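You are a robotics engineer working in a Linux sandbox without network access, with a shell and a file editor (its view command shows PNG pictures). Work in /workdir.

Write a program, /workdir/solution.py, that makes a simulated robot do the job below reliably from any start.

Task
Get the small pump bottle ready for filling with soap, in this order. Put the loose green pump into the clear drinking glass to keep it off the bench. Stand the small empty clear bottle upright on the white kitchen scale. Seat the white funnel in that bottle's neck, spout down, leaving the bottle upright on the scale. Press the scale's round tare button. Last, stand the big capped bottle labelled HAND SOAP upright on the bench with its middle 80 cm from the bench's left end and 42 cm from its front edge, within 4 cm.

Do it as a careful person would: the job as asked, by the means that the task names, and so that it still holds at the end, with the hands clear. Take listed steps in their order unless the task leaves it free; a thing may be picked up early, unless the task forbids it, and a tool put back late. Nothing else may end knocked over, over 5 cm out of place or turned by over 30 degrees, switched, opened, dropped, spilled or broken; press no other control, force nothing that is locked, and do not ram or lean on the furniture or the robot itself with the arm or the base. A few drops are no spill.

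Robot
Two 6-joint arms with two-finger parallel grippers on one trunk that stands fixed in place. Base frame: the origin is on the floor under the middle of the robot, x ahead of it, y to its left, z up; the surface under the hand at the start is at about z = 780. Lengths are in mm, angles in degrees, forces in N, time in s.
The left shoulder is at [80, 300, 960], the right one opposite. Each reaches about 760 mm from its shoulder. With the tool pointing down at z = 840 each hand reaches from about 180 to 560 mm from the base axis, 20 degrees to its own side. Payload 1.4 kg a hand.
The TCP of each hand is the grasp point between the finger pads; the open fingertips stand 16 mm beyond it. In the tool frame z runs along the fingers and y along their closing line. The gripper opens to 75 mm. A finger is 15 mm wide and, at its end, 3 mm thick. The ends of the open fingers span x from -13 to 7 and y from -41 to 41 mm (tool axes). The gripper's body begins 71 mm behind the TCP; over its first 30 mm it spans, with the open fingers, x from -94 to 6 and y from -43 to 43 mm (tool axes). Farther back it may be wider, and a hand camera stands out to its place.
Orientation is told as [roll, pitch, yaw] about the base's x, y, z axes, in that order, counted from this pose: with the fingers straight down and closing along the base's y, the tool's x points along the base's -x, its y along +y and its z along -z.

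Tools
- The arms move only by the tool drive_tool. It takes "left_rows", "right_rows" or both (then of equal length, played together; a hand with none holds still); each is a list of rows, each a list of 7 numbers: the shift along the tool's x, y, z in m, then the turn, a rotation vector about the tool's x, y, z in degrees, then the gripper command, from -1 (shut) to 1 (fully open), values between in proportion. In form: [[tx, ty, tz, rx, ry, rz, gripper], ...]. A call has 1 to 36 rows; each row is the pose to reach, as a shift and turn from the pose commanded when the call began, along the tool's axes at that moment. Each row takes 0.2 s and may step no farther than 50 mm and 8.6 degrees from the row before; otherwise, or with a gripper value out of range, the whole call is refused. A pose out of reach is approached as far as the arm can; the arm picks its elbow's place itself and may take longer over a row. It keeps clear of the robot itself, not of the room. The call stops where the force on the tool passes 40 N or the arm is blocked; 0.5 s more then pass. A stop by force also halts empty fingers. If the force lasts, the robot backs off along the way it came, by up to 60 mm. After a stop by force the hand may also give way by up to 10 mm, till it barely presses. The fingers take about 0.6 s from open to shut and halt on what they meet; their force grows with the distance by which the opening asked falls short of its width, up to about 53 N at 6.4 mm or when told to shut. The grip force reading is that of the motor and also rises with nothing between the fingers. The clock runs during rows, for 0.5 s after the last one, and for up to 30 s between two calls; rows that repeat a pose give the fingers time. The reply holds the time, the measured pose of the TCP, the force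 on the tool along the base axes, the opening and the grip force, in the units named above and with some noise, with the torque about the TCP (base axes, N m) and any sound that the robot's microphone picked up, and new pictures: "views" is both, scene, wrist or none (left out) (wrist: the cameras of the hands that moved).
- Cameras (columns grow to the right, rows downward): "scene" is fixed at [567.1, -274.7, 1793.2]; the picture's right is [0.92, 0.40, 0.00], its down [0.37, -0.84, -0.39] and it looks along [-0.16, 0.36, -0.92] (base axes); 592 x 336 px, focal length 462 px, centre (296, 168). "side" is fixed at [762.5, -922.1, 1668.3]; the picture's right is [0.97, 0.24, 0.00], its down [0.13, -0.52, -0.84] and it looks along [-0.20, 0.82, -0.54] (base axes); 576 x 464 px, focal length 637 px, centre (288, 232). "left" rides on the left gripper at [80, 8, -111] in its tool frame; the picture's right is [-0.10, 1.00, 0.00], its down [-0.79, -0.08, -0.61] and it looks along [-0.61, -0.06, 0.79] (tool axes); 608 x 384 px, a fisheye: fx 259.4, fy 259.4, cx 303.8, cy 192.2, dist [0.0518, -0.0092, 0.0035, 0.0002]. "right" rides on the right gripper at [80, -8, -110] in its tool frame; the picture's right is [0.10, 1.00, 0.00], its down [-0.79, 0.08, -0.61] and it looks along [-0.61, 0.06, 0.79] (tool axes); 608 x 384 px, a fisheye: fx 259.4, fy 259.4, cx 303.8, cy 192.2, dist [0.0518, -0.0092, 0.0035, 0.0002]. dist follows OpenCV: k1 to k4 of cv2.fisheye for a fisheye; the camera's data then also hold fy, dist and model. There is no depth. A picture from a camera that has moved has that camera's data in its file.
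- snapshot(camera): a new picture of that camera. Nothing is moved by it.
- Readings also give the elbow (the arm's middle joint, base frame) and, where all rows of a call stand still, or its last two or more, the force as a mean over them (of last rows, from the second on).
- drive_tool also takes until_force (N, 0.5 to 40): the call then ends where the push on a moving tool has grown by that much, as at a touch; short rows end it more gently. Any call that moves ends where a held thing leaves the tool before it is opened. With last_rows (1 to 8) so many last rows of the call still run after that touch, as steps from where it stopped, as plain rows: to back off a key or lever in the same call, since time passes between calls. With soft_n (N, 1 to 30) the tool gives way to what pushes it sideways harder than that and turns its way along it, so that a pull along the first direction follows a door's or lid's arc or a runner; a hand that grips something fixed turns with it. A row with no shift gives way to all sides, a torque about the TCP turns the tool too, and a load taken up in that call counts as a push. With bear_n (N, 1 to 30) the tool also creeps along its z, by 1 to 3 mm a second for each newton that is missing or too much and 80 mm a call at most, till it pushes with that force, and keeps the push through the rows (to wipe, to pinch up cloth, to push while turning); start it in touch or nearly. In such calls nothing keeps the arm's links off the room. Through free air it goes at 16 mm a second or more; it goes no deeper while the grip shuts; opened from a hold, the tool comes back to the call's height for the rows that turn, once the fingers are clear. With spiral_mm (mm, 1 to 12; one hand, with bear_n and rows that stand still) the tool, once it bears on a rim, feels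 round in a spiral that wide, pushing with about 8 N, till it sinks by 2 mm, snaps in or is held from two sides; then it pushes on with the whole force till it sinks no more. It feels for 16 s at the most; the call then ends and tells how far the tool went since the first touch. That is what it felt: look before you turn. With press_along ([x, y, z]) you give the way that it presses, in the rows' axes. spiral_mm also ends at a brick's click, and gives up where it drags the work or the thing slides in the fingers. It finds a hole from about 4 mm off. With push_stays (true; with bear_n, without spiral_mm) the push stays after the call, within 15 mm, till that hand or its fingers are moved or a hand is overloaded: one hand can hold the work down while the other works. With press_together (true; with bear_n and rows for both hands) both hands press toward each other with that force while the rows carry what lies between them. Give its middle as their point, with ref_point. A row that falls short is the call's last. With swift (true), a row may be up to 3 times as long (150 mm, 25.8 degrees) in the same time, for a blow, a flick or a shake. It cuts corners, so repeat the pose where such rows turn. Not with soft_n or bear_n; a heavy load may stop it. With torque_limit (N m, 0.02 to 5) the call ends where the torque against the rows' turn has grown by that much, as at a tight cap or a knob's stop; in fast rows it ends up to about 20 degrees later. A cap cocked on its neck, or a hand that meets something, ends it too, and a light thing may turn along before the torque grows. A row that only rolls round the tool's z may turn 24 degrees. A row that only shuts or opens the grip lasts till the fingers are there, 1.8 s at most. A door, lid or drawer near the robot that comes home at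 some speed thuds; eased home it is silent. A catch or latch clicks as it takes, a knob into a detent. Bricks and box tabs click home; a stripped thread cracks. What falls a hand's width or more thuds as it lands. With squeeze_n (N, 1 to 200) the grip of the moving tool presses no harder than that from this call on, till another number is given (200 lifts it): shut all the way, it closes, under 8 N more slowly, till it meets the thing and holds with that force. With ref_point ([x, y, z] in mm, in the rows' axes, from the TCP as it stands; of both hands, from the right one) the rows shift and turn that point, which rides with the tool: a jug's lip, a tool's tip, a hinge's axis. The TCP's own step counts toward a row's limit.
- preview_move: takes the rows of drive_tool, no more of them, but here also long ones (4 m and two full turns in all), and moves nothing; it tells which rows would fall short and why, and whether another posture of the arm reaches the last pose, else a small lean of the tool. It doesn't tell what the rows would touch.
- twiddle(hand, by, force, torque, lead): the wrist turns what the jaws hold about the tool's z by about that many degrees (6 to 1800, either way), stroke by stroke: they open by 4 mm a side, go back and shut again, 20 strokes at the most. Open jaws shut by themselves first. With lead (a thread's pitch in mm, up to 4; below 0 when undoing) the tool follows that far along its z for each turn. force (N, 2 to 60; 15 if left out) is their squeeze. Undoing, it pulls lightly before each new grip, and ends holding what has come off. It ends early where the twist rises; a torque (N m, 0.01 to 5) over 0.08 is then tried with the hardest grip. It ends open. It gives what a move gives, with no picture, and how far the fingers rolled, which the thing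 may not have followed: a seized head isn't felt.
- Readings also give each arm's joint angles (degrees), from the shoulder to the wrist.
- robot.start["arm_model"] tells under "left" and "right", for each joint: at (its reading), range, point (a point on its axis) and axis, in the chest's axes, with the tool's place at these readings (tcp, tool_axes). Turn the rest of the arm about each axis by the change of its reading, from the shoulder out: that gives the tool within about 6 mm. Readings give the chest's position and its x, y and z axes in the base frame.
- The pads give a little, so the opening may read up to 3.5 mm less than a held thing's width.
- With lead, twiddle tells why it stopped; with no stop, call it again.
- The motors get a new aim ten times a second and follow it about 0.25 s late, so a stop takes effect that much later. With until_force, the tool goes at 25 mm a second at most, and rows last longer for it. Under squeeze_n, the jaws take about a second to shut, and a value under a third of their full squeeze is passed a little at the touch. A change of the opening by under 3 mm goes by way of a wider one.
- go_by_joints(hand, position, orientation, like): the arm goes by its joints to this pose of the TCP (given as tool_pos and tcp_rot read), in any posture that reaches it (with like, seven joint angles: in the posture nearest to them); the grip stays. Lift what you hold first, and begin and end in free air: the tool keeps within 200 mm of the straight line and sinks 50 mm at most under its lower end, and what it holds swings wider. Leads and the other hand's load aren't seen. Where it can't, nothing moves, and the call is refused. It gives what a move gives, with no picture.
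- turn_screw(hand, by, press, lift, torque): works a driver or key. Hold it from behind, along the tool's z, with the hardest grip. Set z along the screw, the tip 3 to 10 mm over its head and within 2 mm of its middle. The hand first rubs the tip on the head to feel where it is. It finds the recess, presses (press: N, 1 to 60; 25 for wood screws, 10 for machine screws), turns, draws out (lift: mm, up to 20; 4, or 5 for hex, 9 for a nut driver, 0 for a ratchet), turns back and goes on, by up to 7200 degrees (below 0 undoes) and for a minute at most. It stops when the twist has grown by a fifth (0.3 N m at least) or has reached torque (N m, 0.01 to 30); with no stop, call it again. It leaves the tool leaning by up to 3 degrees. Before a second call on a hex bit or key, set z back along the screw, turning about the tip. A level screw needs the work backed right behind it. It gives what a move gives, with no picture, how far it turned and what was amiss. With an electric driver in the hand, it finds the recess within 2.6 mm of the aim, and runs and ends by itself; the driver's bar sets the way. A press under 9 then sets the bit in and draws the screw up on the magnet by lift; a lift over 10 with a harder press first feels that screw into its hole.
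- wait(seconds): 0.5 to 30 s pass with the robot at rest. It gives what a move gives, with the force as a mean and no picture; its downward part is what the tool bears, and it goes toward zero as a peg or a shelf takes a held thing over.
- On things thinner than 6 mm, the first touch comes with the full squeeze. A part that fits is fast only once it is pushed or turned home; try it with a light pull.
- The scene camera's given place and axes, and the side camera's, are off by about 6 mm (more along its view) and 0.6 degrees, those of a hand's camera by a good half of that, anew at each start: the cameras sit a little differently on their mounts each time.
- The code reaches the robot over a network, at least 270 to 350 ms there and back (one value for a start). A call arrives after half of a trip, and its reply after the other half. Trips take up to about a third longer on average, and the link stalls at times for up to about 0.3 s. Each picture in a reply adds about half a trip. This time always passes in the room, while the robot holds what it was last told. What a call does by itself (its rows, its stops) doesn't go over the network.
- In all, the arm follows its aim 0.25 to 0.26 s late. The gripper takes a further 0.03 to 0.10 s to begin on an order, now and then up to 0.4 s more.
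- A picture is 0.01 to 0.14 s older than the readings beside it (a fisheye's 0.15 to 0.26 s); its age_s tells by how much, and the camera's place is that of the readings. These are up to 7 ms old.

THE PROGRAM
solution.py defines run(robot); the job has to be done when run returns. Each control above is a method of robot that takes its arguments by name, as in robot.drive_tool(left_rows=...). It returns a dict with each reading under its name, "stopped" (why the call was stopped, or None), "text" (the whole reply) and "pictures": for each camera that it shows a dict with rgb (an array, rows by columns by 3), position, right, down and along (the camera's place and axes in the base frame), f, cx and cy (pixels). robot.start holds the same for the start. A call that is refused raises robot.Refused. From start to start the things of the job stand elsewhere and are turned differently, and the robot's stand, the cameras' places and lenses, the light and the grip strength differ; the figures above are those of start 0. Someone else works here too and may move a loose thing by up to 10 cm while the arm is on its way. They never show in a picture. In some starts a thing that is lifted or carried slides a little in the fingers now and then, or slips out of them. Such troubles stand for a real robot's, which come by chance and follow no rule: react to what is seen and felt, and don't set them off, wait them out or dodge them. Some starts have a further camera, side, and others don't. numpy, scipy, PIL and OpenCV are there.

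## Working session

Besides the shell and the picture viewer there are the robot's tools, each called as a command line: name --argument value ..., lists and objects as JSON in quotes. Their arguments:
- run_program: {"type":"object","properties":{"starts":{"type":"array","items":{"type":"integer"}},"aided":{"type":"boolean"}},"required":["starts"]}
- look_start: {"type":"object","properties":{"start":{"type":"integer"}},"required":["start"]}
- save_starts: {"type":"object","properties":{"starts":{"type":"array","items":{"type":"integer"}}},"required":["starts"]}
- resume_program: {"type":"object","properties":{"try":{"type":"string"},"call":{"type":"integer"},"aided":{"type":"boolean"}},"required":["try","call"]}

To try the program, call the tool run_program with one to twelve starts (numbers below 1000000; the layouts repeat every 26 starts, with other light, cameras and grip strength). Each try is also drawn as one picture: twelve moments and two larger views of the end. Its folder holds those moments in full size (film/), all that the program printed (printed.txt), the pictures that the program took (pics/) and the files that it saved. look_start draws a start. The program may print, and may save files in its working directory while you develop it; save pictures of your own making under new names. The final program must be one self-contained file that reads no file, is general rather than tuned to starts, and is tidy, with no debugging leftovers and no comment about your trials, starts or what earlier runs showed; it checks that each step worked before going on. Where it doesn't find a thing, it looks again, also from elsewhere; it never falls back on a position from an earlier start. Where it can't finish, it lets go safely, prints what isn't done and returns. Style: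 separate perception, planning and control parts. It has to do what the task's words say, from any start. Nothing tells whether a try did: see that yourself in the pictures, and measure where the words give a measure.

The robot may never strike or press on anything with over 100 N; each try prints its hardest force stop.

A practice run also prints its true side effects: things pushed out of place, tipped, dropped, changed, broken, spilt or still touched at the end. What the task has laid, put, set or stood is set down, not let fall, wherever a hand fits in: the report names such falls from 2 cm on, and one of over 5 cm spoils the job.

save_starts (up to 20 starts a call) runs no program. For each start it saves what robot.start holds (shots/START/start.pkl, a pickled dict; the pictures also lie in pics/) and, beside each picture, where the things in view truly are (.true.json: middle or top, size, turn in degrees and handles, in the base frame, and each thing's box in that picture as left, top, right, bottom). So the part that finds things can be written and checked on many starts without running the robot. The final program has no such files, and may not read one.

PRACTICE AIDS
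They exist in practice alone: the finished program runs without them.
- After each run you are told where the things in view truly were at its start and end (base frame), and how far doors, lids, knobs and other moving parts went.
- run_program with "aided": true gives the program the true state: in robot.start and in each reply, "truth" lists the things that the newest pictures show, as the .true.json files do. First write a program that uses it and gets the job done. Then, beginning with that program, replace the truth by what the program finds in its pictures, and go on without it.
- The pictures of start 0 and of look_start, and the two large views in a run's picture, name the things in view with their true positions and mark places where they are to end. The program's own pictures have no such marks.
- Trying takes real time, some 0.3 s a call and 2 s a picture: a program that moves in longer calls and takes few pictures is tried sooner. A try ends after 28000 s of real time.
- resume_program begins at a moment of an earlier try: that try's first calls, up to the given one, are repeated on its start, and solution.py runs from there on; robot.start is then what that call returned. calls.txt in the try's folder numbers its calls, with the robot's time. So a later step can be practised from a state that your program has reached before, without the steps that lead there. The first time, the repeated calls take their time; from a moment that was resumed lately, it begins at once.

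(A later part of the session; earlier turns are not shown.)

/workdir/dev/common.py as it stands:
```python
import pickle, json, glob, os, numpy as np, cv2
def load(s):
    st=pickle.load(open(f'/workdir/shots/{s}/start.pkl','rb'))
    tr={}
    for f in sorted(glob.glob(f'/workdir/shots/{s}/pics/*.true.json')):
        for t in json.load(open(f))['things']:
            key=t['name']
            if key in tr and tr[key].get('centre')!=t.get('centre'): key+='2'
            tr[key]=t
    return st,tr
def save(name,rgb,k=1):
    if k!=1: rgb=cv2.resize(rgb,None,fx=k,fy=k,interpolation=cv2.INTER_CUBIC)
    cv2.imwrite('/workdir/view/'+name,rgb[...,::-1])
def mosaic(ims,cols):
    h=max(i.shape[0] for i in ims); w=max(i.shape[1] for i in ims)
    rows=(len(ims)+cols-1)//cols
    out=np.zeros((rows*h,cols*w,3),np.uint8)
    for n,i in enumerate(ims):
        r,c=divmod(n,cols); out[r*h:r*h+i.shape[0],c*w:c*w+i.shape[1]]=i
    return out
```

run_program --starts '[0]' --aided true

```text
start 0: the program ran to its end; ended at 53 s after 23 calls; force stops 0; side effects: none; picture: runs/004_start0/film.png
truly, at the start (base frame, mm): green pump middle [420.0, 15.0, 794.0], turned 0.0 degrees; tumbler middle [283.0, 107.0, 826.0], turned -18.0 degrees; clear bottle middle [546.0, 134.0, 844.0], turned 62.0 degrees; kitchen scale pan top [498.0, 280.0, 798.0], turned -90.0 degrees; small funnel middle [607.0, -4.0, 816.0], turned -61.0 degrees; kitchen scale tare button middle [394.0, 225.0, 799.0], slid to -0.0 (shut 0.0, open 2.0); soap refill bottle middle [701.0, 139.0, 868.0], turned -89.0 degrees; bench top [730.0, 0.0, 780.0], turned -90.0 degrees; kitchen scale middle [480.0, 280.0, 789.0], turned -90.0 degrees; mug middle [570.0, -340.0, 827.0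], turned -115.0 degrees; mug middle [550.0, -490.0, 827.0], turned -75.0 degrees; green pump head middle [415.0, -70.0, 792.0], slid to -0.0 (shut 0.0, open 11.0); refill bottle cap middle [701.0, 139.0, 950.0], turned -89.0 degrees; teaspoon middle [760.0, -330.0, 787.0], turned -6.0 degrees; face cloth middle [651.0, 599.0, 783.0], its own corners [[488.0, 749.0, 783.0], [501.0, 447.0, 783.0], [805.0, 455.0, 783.0], [791.0, 757.0, 783.0]], 100% lying open; night light middle [562.0, -666.0, 800.0], turned 110.0 degrees
truly, at the end (base frame, mm): green pump middle [420.0, 15.0, 794.0], turned 0.0 degrees; tumbler middle [283.0, 107.0, 826.0], turned -18.0 degrees; clear bottle middle [546.0, 134.0, 844.0], turned 62.0 degrees; kitchen scale pan top [498.0, 280.0, 798.0], turned -90.0 degrees; small funnel middle [607.0, -4.0, 816.0], turned -61.0 degrees; kitchen scale tare button middle [394.0, 225.0, 799.0], slid to -0.0 (shut 0.0, open 2.0); soap refill bottle middle [701.0, 139.0, 868.0], turned -89.0 degrees; bench top [730.0, 0.0, 780.0], turned -90.0 degrees; green pump head middle [415.0, -70.0, 792.0], slid to -0.0 (shut 0.0, open 11.0); refill bottle cap middle [701.0, 139.0, 950.0], turned -89.0 degrees; mug middle [570.0, -340.0, 827.0], turned -115.0 degrees; kitchen scale middle [480.0, 280.0, 789.0], turned -90.0 degrees
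truly, parts that move: kitchen scale tare button slides from 0 (shut) to 2 (open) mm: -0 at the start, -0 to -0 on the way, -0 at the end; green pump head slides from 0 (shut) to 11 (open) mm: -0 at the start, -0 to -0 on the way, -0 at the end; kettle switch turns from 0 (shut) to 14 (open) degrees: 0 at the start, 0 to 0 on the way, 0 at the end
4, 1001.4]
right_tcp_rot: [-0.3, 0.6, -0.1]
right_wrist_force: [-2.2, -0.3, -2.4]
right_moment: [0.01, -0.03, 0.08]
right_width: 75.1
right_grasp_force: 0.1
right_joint angles: [-0.2, 25.7, 0.0, 68.1, 86.7, 90.3, -0.2]
right_elbow: [195.0, -300.9, 1198.0]
left joints allow a turn about the tool's z of: [120.0, -120.0]
chest position: [-0.0, -0.1, 959.9]
chest axes: [[1.0, 0.0, 0.0], [0.0, 1.0, 0.0], [0.0, 0.0, 1.0]]
 left t 7.3 cmd [ 400.  150. 1030.] err [ -4.4  -3.6 -38.3] [-0.5 -0.3 -0.1] F [-1.6, 0.5, -0.5] w 75.1 0.1 None
 right t 11.0 cmd [420. -42. 900.] err [-1.1 -8.6  4.6] [0.2 0.2 2.1] F [-7.8, -4.9, -1.3] w 75.1 0.0 None
 right t 12.8 cmd [420. -42. 840.] err [ 3.2 -5.3  8.6] [ 0.5 -0.4  1.9] F [1.1, -0.6, 2.1] w 75.1 0.1 None
 right t 16.8 cmd [ 420.  -42. 1000.] err [ 1.4 -7.6 -5. ] [-0.3  1.   1.5] F [-0.1, 0.6, -2.1] w 75.1 0.1 None
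 left t 19.6 cmd [ 350.  400. 1050.] err [ -1.6  -0.9 -42.2] [-0.4  0.3 -0. ] F [1.0, 0.8, 1.1] w 75.1 0.0 None
 right t 21.6 cmd [500. -60. 980.] err [-0.1 -2.3  7.8] [ 0.2 -0.5  1.9] F [1.0, 0.3, 2.0] w 75.1 0.1 None
 right t 23.4 cmd [560. -30. 900.] err [-0.7  1.  11. ] [ 0.4 -0.7  2.1] F [0.1, 0.7, 2.1] w 75.1 0.0 None
 right t 25.3 cmd [ 560.  -30. 1000.] err [ -0.1   0.4 -10.6] [-0.5  0.9  2.2] F [1.1, 0.7, -2.7] w 75.1 0.1 None
 right t 27.3 cmd [ 480.   50. 1000.] err [-2.9 -3.7 -4.1] [-0.2  0.8  1.6] F [3.3, 3.1, 1.7] w 75.1 0.0 None
 right t 29.1 cmd [510. 100. 940.] err [-7.9 -5.3  5.2] [-0.3  0.4  2.3] F [-4.5, -5.5, -1.1] w 75.1 0.1 None
 right t 31.5 cmd [ 450.    0. 1050.] err [ 0.7 -2.4 -1.2] [ 0.1 -0.1  2. ] F [3.7, 2.3, 1.6] w 75.1 0.0 None
 right t 34.1 cmd [ 400. -100. 1050.] err [14.  25.8  3.3] [  6.9 -14.9  15.6] F [-5.7, -2.5, -3.7] w 0.0 37.7 None
 right t 36.7 cmd [ 400. -100. 1050.] err [13.6 26.2  3.4] [  6.9 -15.   15.7] F [-0.3, 0.0, -1.5] w 38.1 0.0 None
 right t 38.9 cmd [ 400. -100. 1050.] err [13.6 26.1  3.4] [  6.9 -15.   15.7] F [1.3, 0.3, 0.6] w 75.1 0.1 None
 left t 42.9 cmd [ 420.   80. 1130.] err [ -5.    0.7 -39.9] [ 0.1 -0.5  0.1] F [-5.2, 1.2, -4.1] w 75.1 0.1 None
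 right t 46.8 cmd [ 440. -140. 1050.] err [23.2 36.8  2.8] [  6.3 -14.2  15.7] F [3.3, 2.2, 0.8] w 75.1 0.2 None
 right t 49.4 cmd [ 440. -140. 1050.] err [24.1 35.5  3.3] [  6.4 -14.4  15.3] F [4.5, 1.9, 2.0] w 0.0 38.5 None
 right t 52.4 cmd [ 440. -140. 1050.] err [23.5 34.1  9.1] [  20.8    3.1 -132.9] F [-5.2, -0.3, -3.1] w 75.1 0.1 None
dict_keys(['stopped', 'text', 'taken', 'truth', 'pictures']) taken
```

```bash
cd /workdir/runs/004_start0; ls . pics film; head -c 5000 printed.txt; cat calls.txt | head -30
```

```text
.:
calls.txt
film
film.png
log.pkl
pics
printed.txt
solution.py

film:
00_0s.png
01_5s.png
02_11s.png
03_17s.png
04_23s.png
05_29s.png
06_37s.png
07_43s.png
08_47s.png
09_49s.png
10_52s.png
11_53s.png

pics:
000_left.json
000_left.png
000_right.json
000_right.png
000_scene.json
000_scene.png
000_side.json
000_side.png
004_left.json
004_left.png
004_scene.json
004_scene.png
005_left.json
005_left.png
006_right.json
006_right.png
006_scene.json
006_scene.png
007_right.json
007_right.png
008_right.json
008_right.png
011_right.json
011_right.png
012_right.json
012_right.png
012_scene.json
012_scene.png
013_right.json
013_right.png
014_right.json
014_right.png
015_right.json
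015_right.png
015_scene.json
015_scene.png
016_right.json
016_right.png
017_right.json
017_right.png
018_right.json
018_right.png
020_right.json
020_right.png
021_left.json
021_left.png
021_scene.json
021_scene.png
022_right.json
022_right.png
022_scene.json
022_scene.png
023_right.json
023_right.png
023_scene.json
023_scene.png
024_right.json
024_right.png
024_scene.json
024_scene.png
025_left.json
025_left.png
dict_keys(['stopped', 'text', 'time_s', 'left_tool_pos', 'left_tcp_rot', 'left_wrist_force', 'left_moment', 'left_width', 'left_grasp_force', 'left_joint angles', 'left_elbow', 'right_tool_pos', 'right_tcp_rot', 'right_wrist_force', 'right_moment', 'right_width', 'right_grasp_force', 'right_joint angles', 'right_elbow', 'chest position', 'chest axes', 'truth', 'pictures', 'arm_model'])
[{'name': 'green pump', 'centre': [420.0, 15.0, 794.0], 'size': [29.0, 28.0, 129.0], 'yaw': 0.0, 'tilt': 90, 'foot_top_z': [779.0, 810.0]}, {'name': 'tumbler', 'centre': [283.0, 107.0, 826.0], 'size': [80.0, 78.0, 92.0], 'yaw': -18.0, 'tilt': 0, 'foot_top_z': [780.0, 872.0]}, {'name': 'clear bottle'
right hand would fall short: row 2 (row 2: joint 4 at its end (1 is at the shoulder); short by 257.0 mm and 0.0 degrees; no clear posture reaches the last pose from here)
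 left t 2.0 cmd [ 397.   297.5 1004.6] err [-1.4 -0.3 -2.6] [0.  0.2 0. ] F [-1.3, -0.3, -2.5] w 75.1 0.2 None
 right t 3.9 cmd [ 396.3 -303.  1004.1] err [ 0.4  0.6 -2.8] [ 0.   0.5 -0. ] F [-2.2, 0.3, -2.0] w 75.1 0.0 None
time_s: 3.9
left_tool_pos: [395.7, 297.2, 1002.1]
left_tcp_rot: [-0.4, 0.1, -0.6]
left_wrist_force: [-1.7, 0.5, -1.2]
left_moment: [-0.02, 0.0, -0.02]
left_width: 75.1
left_grasp_force: 0.1
left_joint angles: [0.3, 25.0, 0.0, 68.9, 86.1, 89.6, -0.3]
left_elbow: [191.2, 299.0, 1199.0]
right_tool_pos: [396.7, -302.4, 1001.3]
right_tcp_rot: [-0.3, 0.6, -0.1]
right_wrist_force: [-2.2, 0.3, -2.0]
right_moment: [0.0, -0.01, 0.03]
right_width: 75.1
right_grasp_force: 0.0
right_joint angles: [-0.2, 25.7, 0.0, 68.1, 86.7, 90.3, -0.2]
right_elbow: [195.0, -300.9, 1198.0]
right joints allow a turn about the tool's z of: [120.0, -120.0]
chest position: [-0.0, -0.1, 959.9]
chest axes: [[1.0, 0.0, 0.0], [0.0, 1.0, 0.0], [0.0, 0.0, 1.0]]
dict_keys(['stopped', 'text', 'time_s', 'left_tool_pos', 'left_tcp_rot', 'left_wrist_force', 'left_moment', 'left_width', 'left_grasp_force', 'left_joint angles', 'left_elbow', 'right_tool_pos', 'right_tcp_rot', 'right_wrist_force', 'right_moment', 'right_width', 'right_grasp_force', 'right_joint angles', 'right_elbow', "right joints allow a turn about the tool's z of", 'chest position', 'chest axes', 'truth', 'pictures'])
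 left t 5.0 cmd [ 400.  300. 1050.] err [ -5.   -2.6 -40.7] [-0.4  0.  -0.6] F [-7.5, 0.3, -4.5] w 75.1 0.1 None
time_s: 5.0
left_tool_pos: [395.0, 297.4, 1009.3]
left_tcp_rot: [-0.4, 0.0, -0.6]
left_wrist_force: [-7.5, 0.3, -4.5]
left_moment: [0.0, -0.06, -0.04]
left_width: 75.1
left_grasp_force: 0.1
left_joint angles: [0.3, 25.0, 0.0, 67.3, 87.7, 89.6, -0.3]
left_elbow: [192.2, 299.1, 1198.8]
left hand out of reach, approached as far as the arm can: row 1 (row 1: joint 4 at its end (1 is at the shoulder); short by 17.0 mm and 0.0 degrees)
right_tool_pos: [396.8, -302.4, 1001.4]
right_tcp_rot: [-0.3, 0.6, -0.1]
right_wrist_force: [-2.2, -0.3, -2.4]
right_moment: [0.01, -0.03, 0.08]
right_width: 75.1
right_grasp_force: 0.1
right_joint angles: [-0.2, 25.7, 0.0, 68.1, 86.7, 90.3, -0.2]
right_elbow: [195.0, -300.9, 1198.0]
left joints allow a turn about the tool's z of: [120.0, -120.0]
chest position: [-0.0, -0.1, 959.9]
chest axes: [[1.0, 0.0, 0.0], [0.0, 1.0, 0.0], [0.0, 0.0, 1.0]]
 left t 7.3 cmd [ 400.  150. 1030.] err [ -4.4  -3.6 -38.3] [-0.5 -0.3 -0.1] F [-1.6, 0.5, -0.5] w 75.1 0.1 None
 right t 11.0 cmd [420. -42. 900.] err [-1.1 -8.6  4.6] [0.2 0.2 2.1] F [-7.8, -4.9, -1.3] w 75.1 0.0 None
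 right t 12.8 cmd [420. -42. 840.] err [ 3.2 -5.3  8.6] [ 0.5 -0.4  1.9] F [1.1, -0.6, 2.1] w 75.1 0.1 None
 right t 16.8 cmd [ 420.  -42. 1000.] err [ 1.4 -7.6 -5. ] [-0.3  1.   1.5] F [-0.1, 0.6, -2.1] w 75.1 0.1 None
 left t 19.6 cmd [ 350.  400. 1050.] err [ -1.6  -0.9 -42.2] [-0.4  0.3 -0. ] F [1.0, 0.8, 1.1] w 75.1 0.0 None
 right t 21.6 cmd [500. -60. 980.] err [-0.1 -2.3  7.8] [ 0.2 -0.5  1.9] F [1.0, 0.3, 2.0] w 75.1 0.1 None
 right t 23.4 cmd [560. -30. 900.] err [-0.7  1.  11. ] [ 0.4 -0.7  2.1] F [0.1, 0.7, 2.1] w 75.1 0.0 None
 right t 25.3 cmd [ 560.  -30. 1000.] err [ -0.1   0.4 -10.6] [-0.5  0.9  2.2] F [1.1, 0.7, -2.7] w 75.1 0.1 None
 right t 27.3 cmd [ 480.   50. 1000.] err [-2.9 -3.7 -4.1] [-0.2  0.8  1.6] F [3.3, 3.1, 1.7] w 75.1 0.0 None
 right t 29.1 cmd [510. 100. 940.] err [-7.9 -5.3  5.2] [-0.3  0.4  2.3] F [-4.5, -5.5, -1.1] w 75.1 0.1 None
 right t 31.5 cmd [ 450.    0. 1050.] err [ 0.7 -2.4 -1.2] [ 0.1 -0.1  2. ] F [3.7, 2.3, 1.6] w 75.1 0.0 None
 right t 34.1 cmd [ 400. -100. 1050.] err [14.  25.8  3.3] [  6.9 -14.9  15.6] F [-5.7, -2.5, -3.7] w 0.0 37.7 None
 right t 36.7 cmd [ 400. -100. 1050.] err [13.6 26.2  3.4] [  6.9 -15.   15.7] F [-0.3, 0.0, -1.5] w 38.1 0.0 None
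 right t 38.9 cmd [ 400. -100. 1050.] err [13.6 26.1  3.4] [  6.9 -15.   15.7] F [1.3, 0.3, 0.6] w 75.1 0.1 None
 left t 42.9 cmd [ 420.   80. 1130.] err [ -5.    0.7 -39.9] [ 0.1 -0.5  0.1] F [-5.2, 1.2, -4.1] w 75.1 0.1 None
 right t 46.8 cmd [ 440. -140. 1050.] err [23.2 36.8  2.8] [  6.3 -14.2  15.7] F [3.3, 2.21 0.2 s preview_move
2 2.0 s drive_tool
3 3.9 s drive_tool
4 5.0 s drive_tool
5 7.3 s drive_tool
6 11.0 s drive_tool
7 12.8 s drive_tool
8 16.8 s drive_tool
9 19.6 s drive_tool
10 21.6 s drive_tool
11 23.4 s drive_tool
12 25.3 s drive_tool
13 27.3 s drive_tool
14 29.1 s drive_tool
15 31.5 s drive_tool
16 34.1 s drive_tool
17 36.7 s drive_tool
18 38.9 s drive_tool
19 42.9 s drive_tool
20 46.8 s drive_tool
21 49.4 s drive_tool
22 52.4 s drive_tool
23 53.0 s snapshot
```

View /workdir/runs/004_start0/film.png

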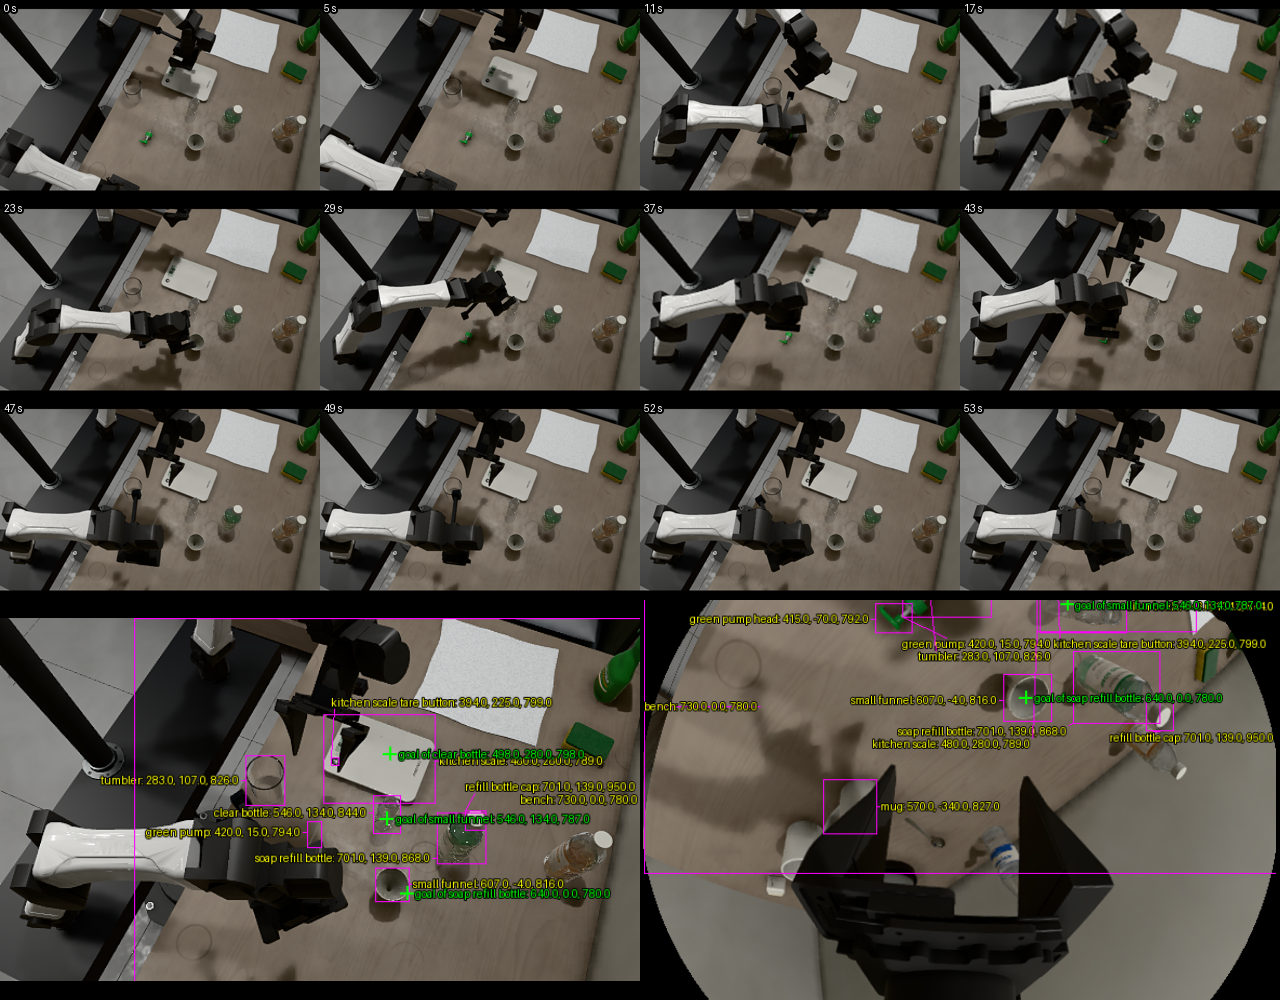

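```bash
cd /workdir/dev; python3 -c "
from common import *
d='/workdir/runs/004_start0/pics/'
ims=[cv2.imread(d+n+'.png')[::-1,::-1,::-1] for n in ['004_left','005_left','006_right','007_right','008_right','011_right','012_right','014_right','015_right']]
save('m1.png',mosaic(ims,3))
ims=[cv2.imread(d+n+'.png')[::-1,::-1,::-1] for n in ['017_right','018_right','020_right','022_left','023_left','025_left']]
g=lambda i:(255*(i/255.)**.6).astype(np.uint8)
save('m2.png',g(mosaic(ims,3)))
"
```

```text
[ WARN:0@0.252] global loadsave.cpp:275 findDecoder imread_('/workdir/runs/004_start0/pics/022_left.png'): can't open/read file: check file path/integrity
Traceback (most recent call last):
  File "<string>", line 6, in <module>
    ims=[cv2.imread(d+n+'.png')[::-1,::-1,::-1] for n in ['017_right','018_right','020_right','022_left','023_left','025_left']]
         ~~~~~~~~~~~~~~~~~~~~~~^^^^^^^^^^^^^^^^
TypeError: 'NoneType' object is not subscriptable
```

View /workdir/view/m1.png

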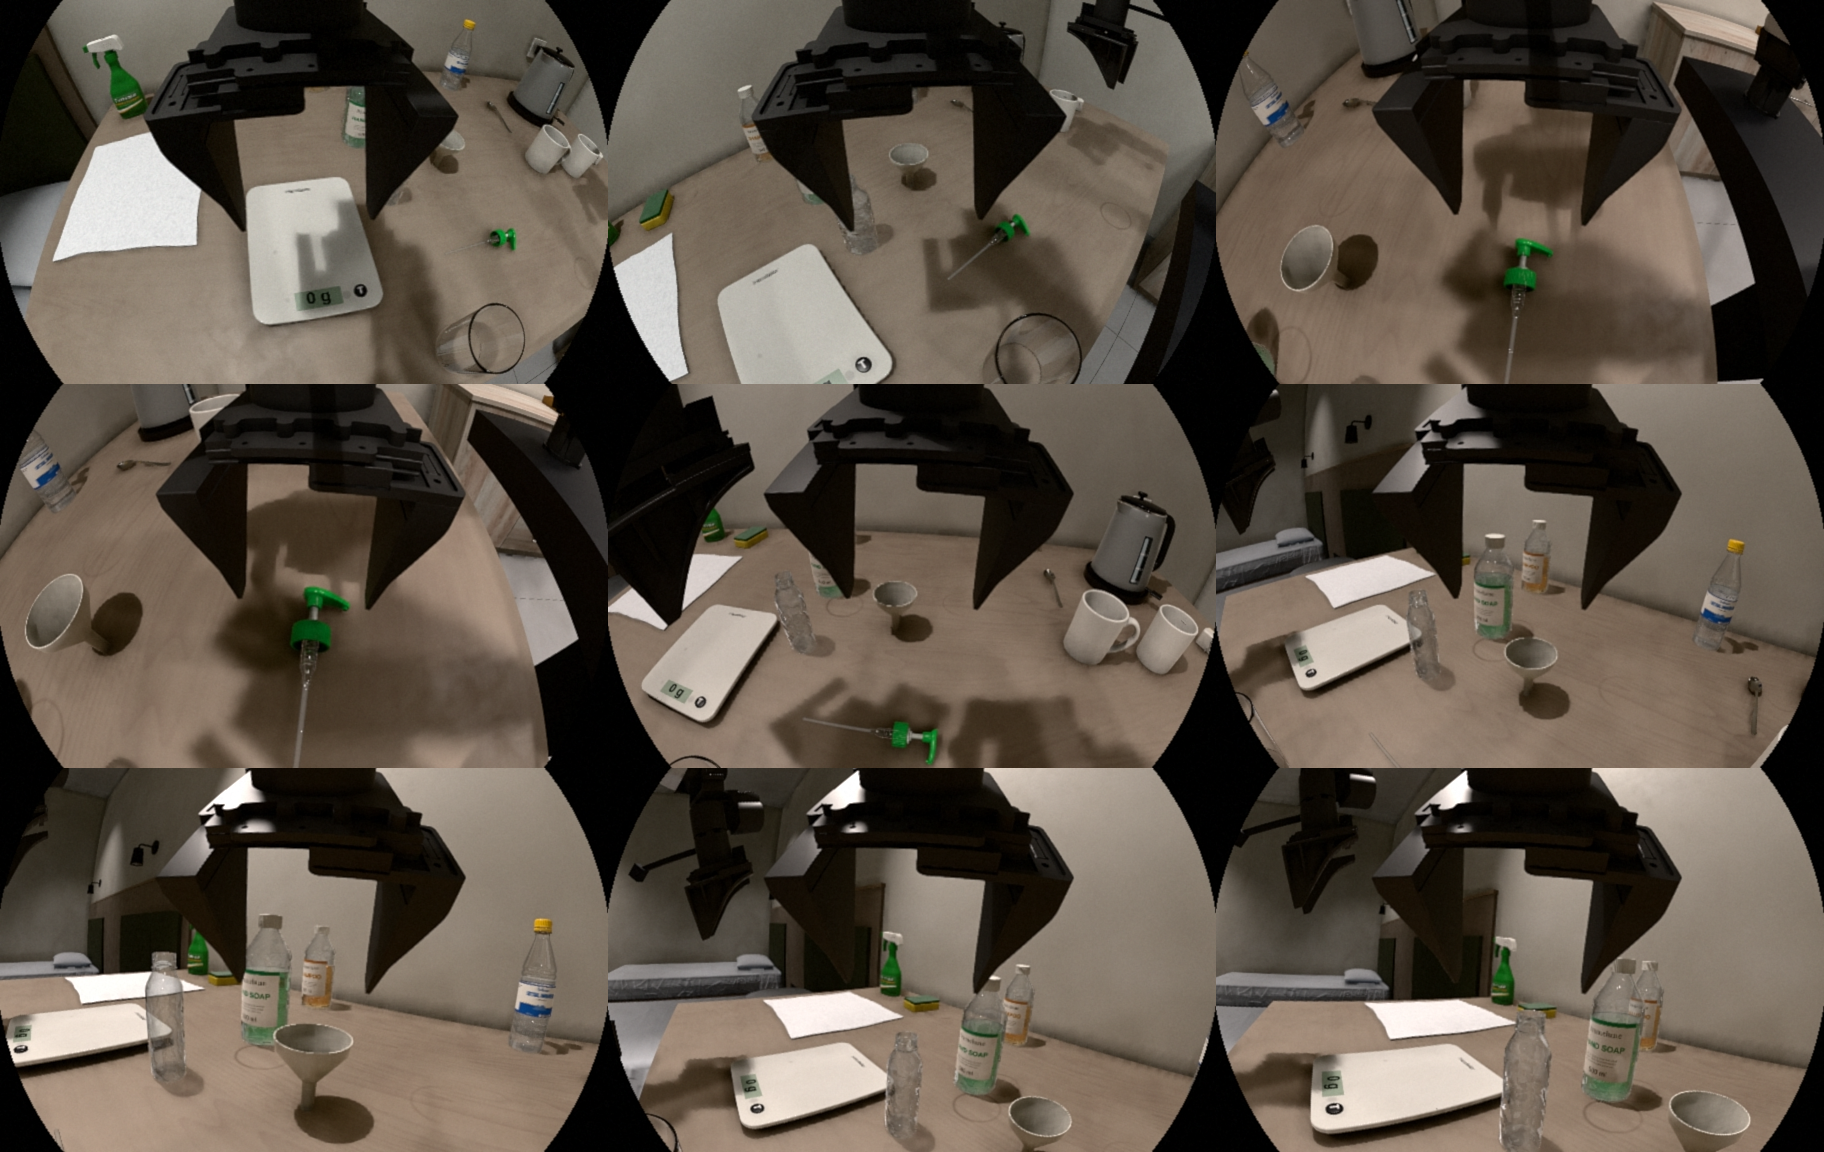

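View /workdir/view/m2.png

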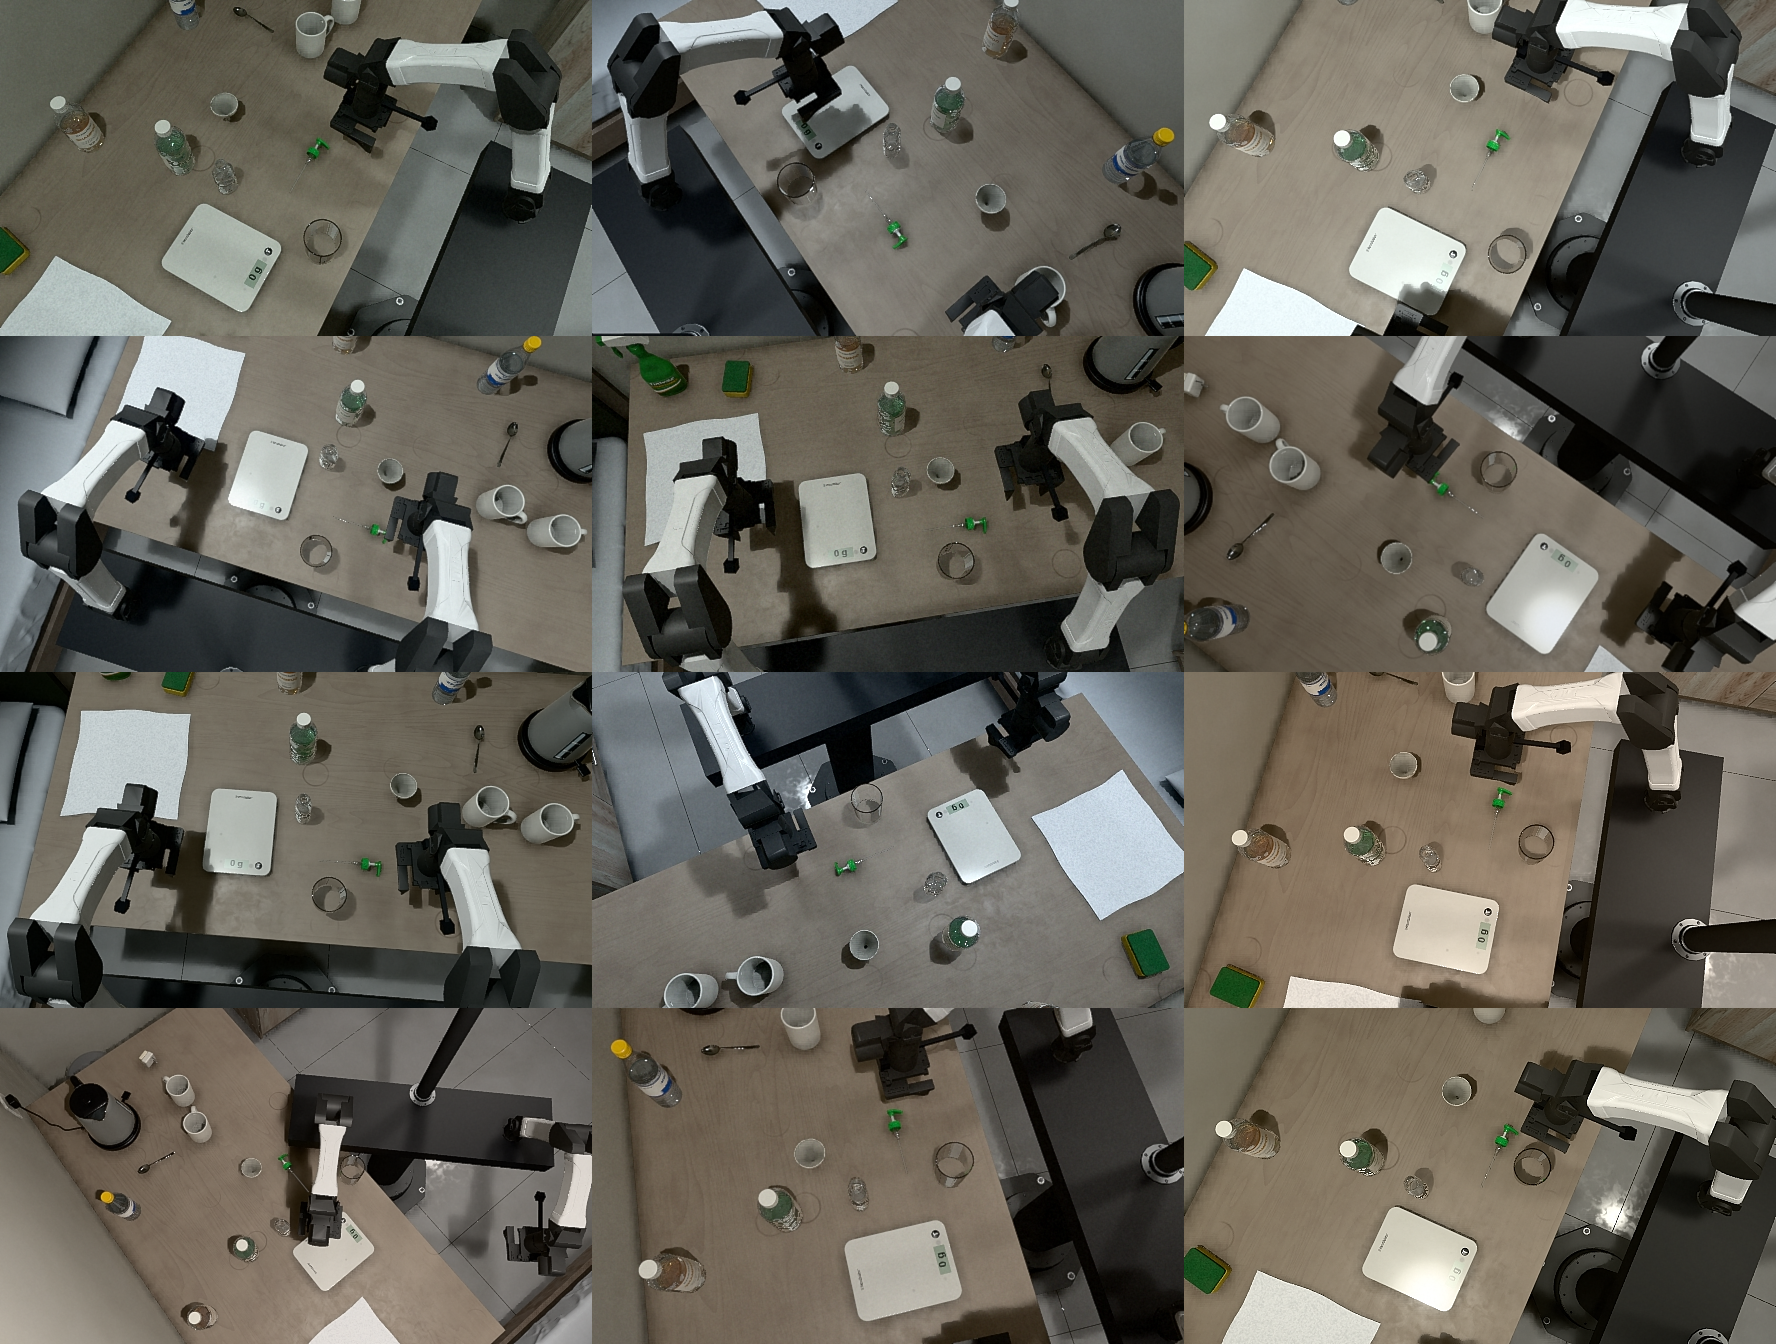

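```bash
cd /workdir/dev; cat > cam0.py <<'E'
import numpy as np, cv2
from scipy.spatial.transform import Rotation as Rot
from scipy import ndimage as ndi
class Cam:
    def __init__(s,p):
        s.rgb=p['rgb'];s.t=np.array(p['position'],float)
        s.R=Rot.from_matrix(np.c_[p['right'],p['down'],p['along']]).as_matrix()
        s.f=p['f'];s.c=np.array([p['cx'],p['cy']])-.5;s.k=p.get('dist')
    def pc(s,Q):
        if s.k is None: return s.c+s.f*Q[...,:2]/Q[...,2:]
        r=np.hypot(Q[...,0],Q[...,1])+1e-9;th=np.arctan2(r,Q[...,2]);t2=th*th;k=s.k
        d=th*(1+t2*(k[0]+t2*(k[1]+t2*(k[2]+t2*k[3]))))
        return s.c+s.f*Q[...,:2]*(d/r)[...,None]
    def proj(s,P): return s.pc((np.asarray(P,float)-s.t)@s.R)
    def ray(s,uv):
        q=(np.asarray(uv,float)-s.c)/s.f
        if s.k is None: d=np.concatenate([q,np.ones_like(q[...,:1])],-1)
        else:
            r=np.linalg.norm(q,axis=-1)+1e-9;th=r.copy();k=s.k
            for _ in range(12):
                t2=th*th;th=r/(1+t2*(k[0]+t2*(k[1]+t2*(k[2]+t2*k[3]))))
            d=np.concatenate([q*(np.sin(th)/r)[...,None],np.cos(th)[...,None]],-1)
        d=d@s.R.T
        return d/np.linalg.norm(d,axis=-1,keepdims=True)
    def onz(s,uv,z):
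        d=s.ray(uv);return s.t+d*((z-s.t[2])/d[...,2])[...,None]
    def samp(s,P,img=None,interp=cv2.INTER_CUBIC):
        uv=s.proj(P).astype(np.float32)
        return cv2.remap(s.rgb if img is None else img,uv[...,0],uv[...,1],interp)
    def top(s,x0,x1,y0,y1,z,res):
        X,Y=np.meshgrid(np.arange(x1,x0,-res),np.arange(y1,y0,-res),indexing='ij')
        return s.samp(np.dstack([X,Y,X*0+z]))
def circ(c,r,n=60):
    a=np.linspace(0,2*np.pi,n,endpoint=False);return np.array(c)+r*np.c_[np.cos(a),np.sin(a),0*a]
E
python3 -c "
from common import *
from cam0 import *
L=pickle.load(open('/workdir/runs/004_start0/log.pkl','rb'))
ims=[]
for e in L:
    for n,p in e['reply'].get('pictures',{}).items():
        if n in('left','right'):
            c=Cam(p);im=c.rgb.copy()
            for P in [circ([607,-4,852],32),circ([283,107,872],39),circ([701,139,959],16),circ([546,134,908],11),circ([394,225,801],9),np.array([[805.0, 455.0, 783.0], [791.0, 757.0, 783.0], [488.0, 749.0, 783.0], [501.0, 447.0, 783.0]]),np.linspace([220,-700,780],[220,800,780],200),np.linspace([980,800,780],[220,800,780],100)]:
                for u in c.proj(P): 
                    if abs(u).max()<2000: cv2.circle(im,tuple(np.round(u).astype(int)),0,(255,0,0),-1)
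            ims.append(im[::-1,::-1])
save('m1.png',mosaic([ims[i] for i in (1,2,3,5,8,10)],3))
c=Cam(L[3]['reply']['pictures']['left']);a=c.top(340,620,160,400,798,.4)
st,_=load(11);c=Cam(st['pictures']['scene']);b=c.top(390,670,-40,200,798,.4)
st,_=load(1);c=Cam(st['pictures']['side']);d=c.top(440,720,-40,200,798,.4)
save('a.png',np.hstack([a,b,d]))
d='/workdir/runs/004_start0/pics/'
ims=[cv2.imread(d+n+'.png')[::-1,::-1,::-1] for n in ['017_right','018_right','020_right','021_left','023_right','025_left']]
g=lambda i:(255*(i/255.)**.6).astype(np.uint8)
save('m2.png',g(mosaic(ims,3)))
"
```

```text
(no output)
```

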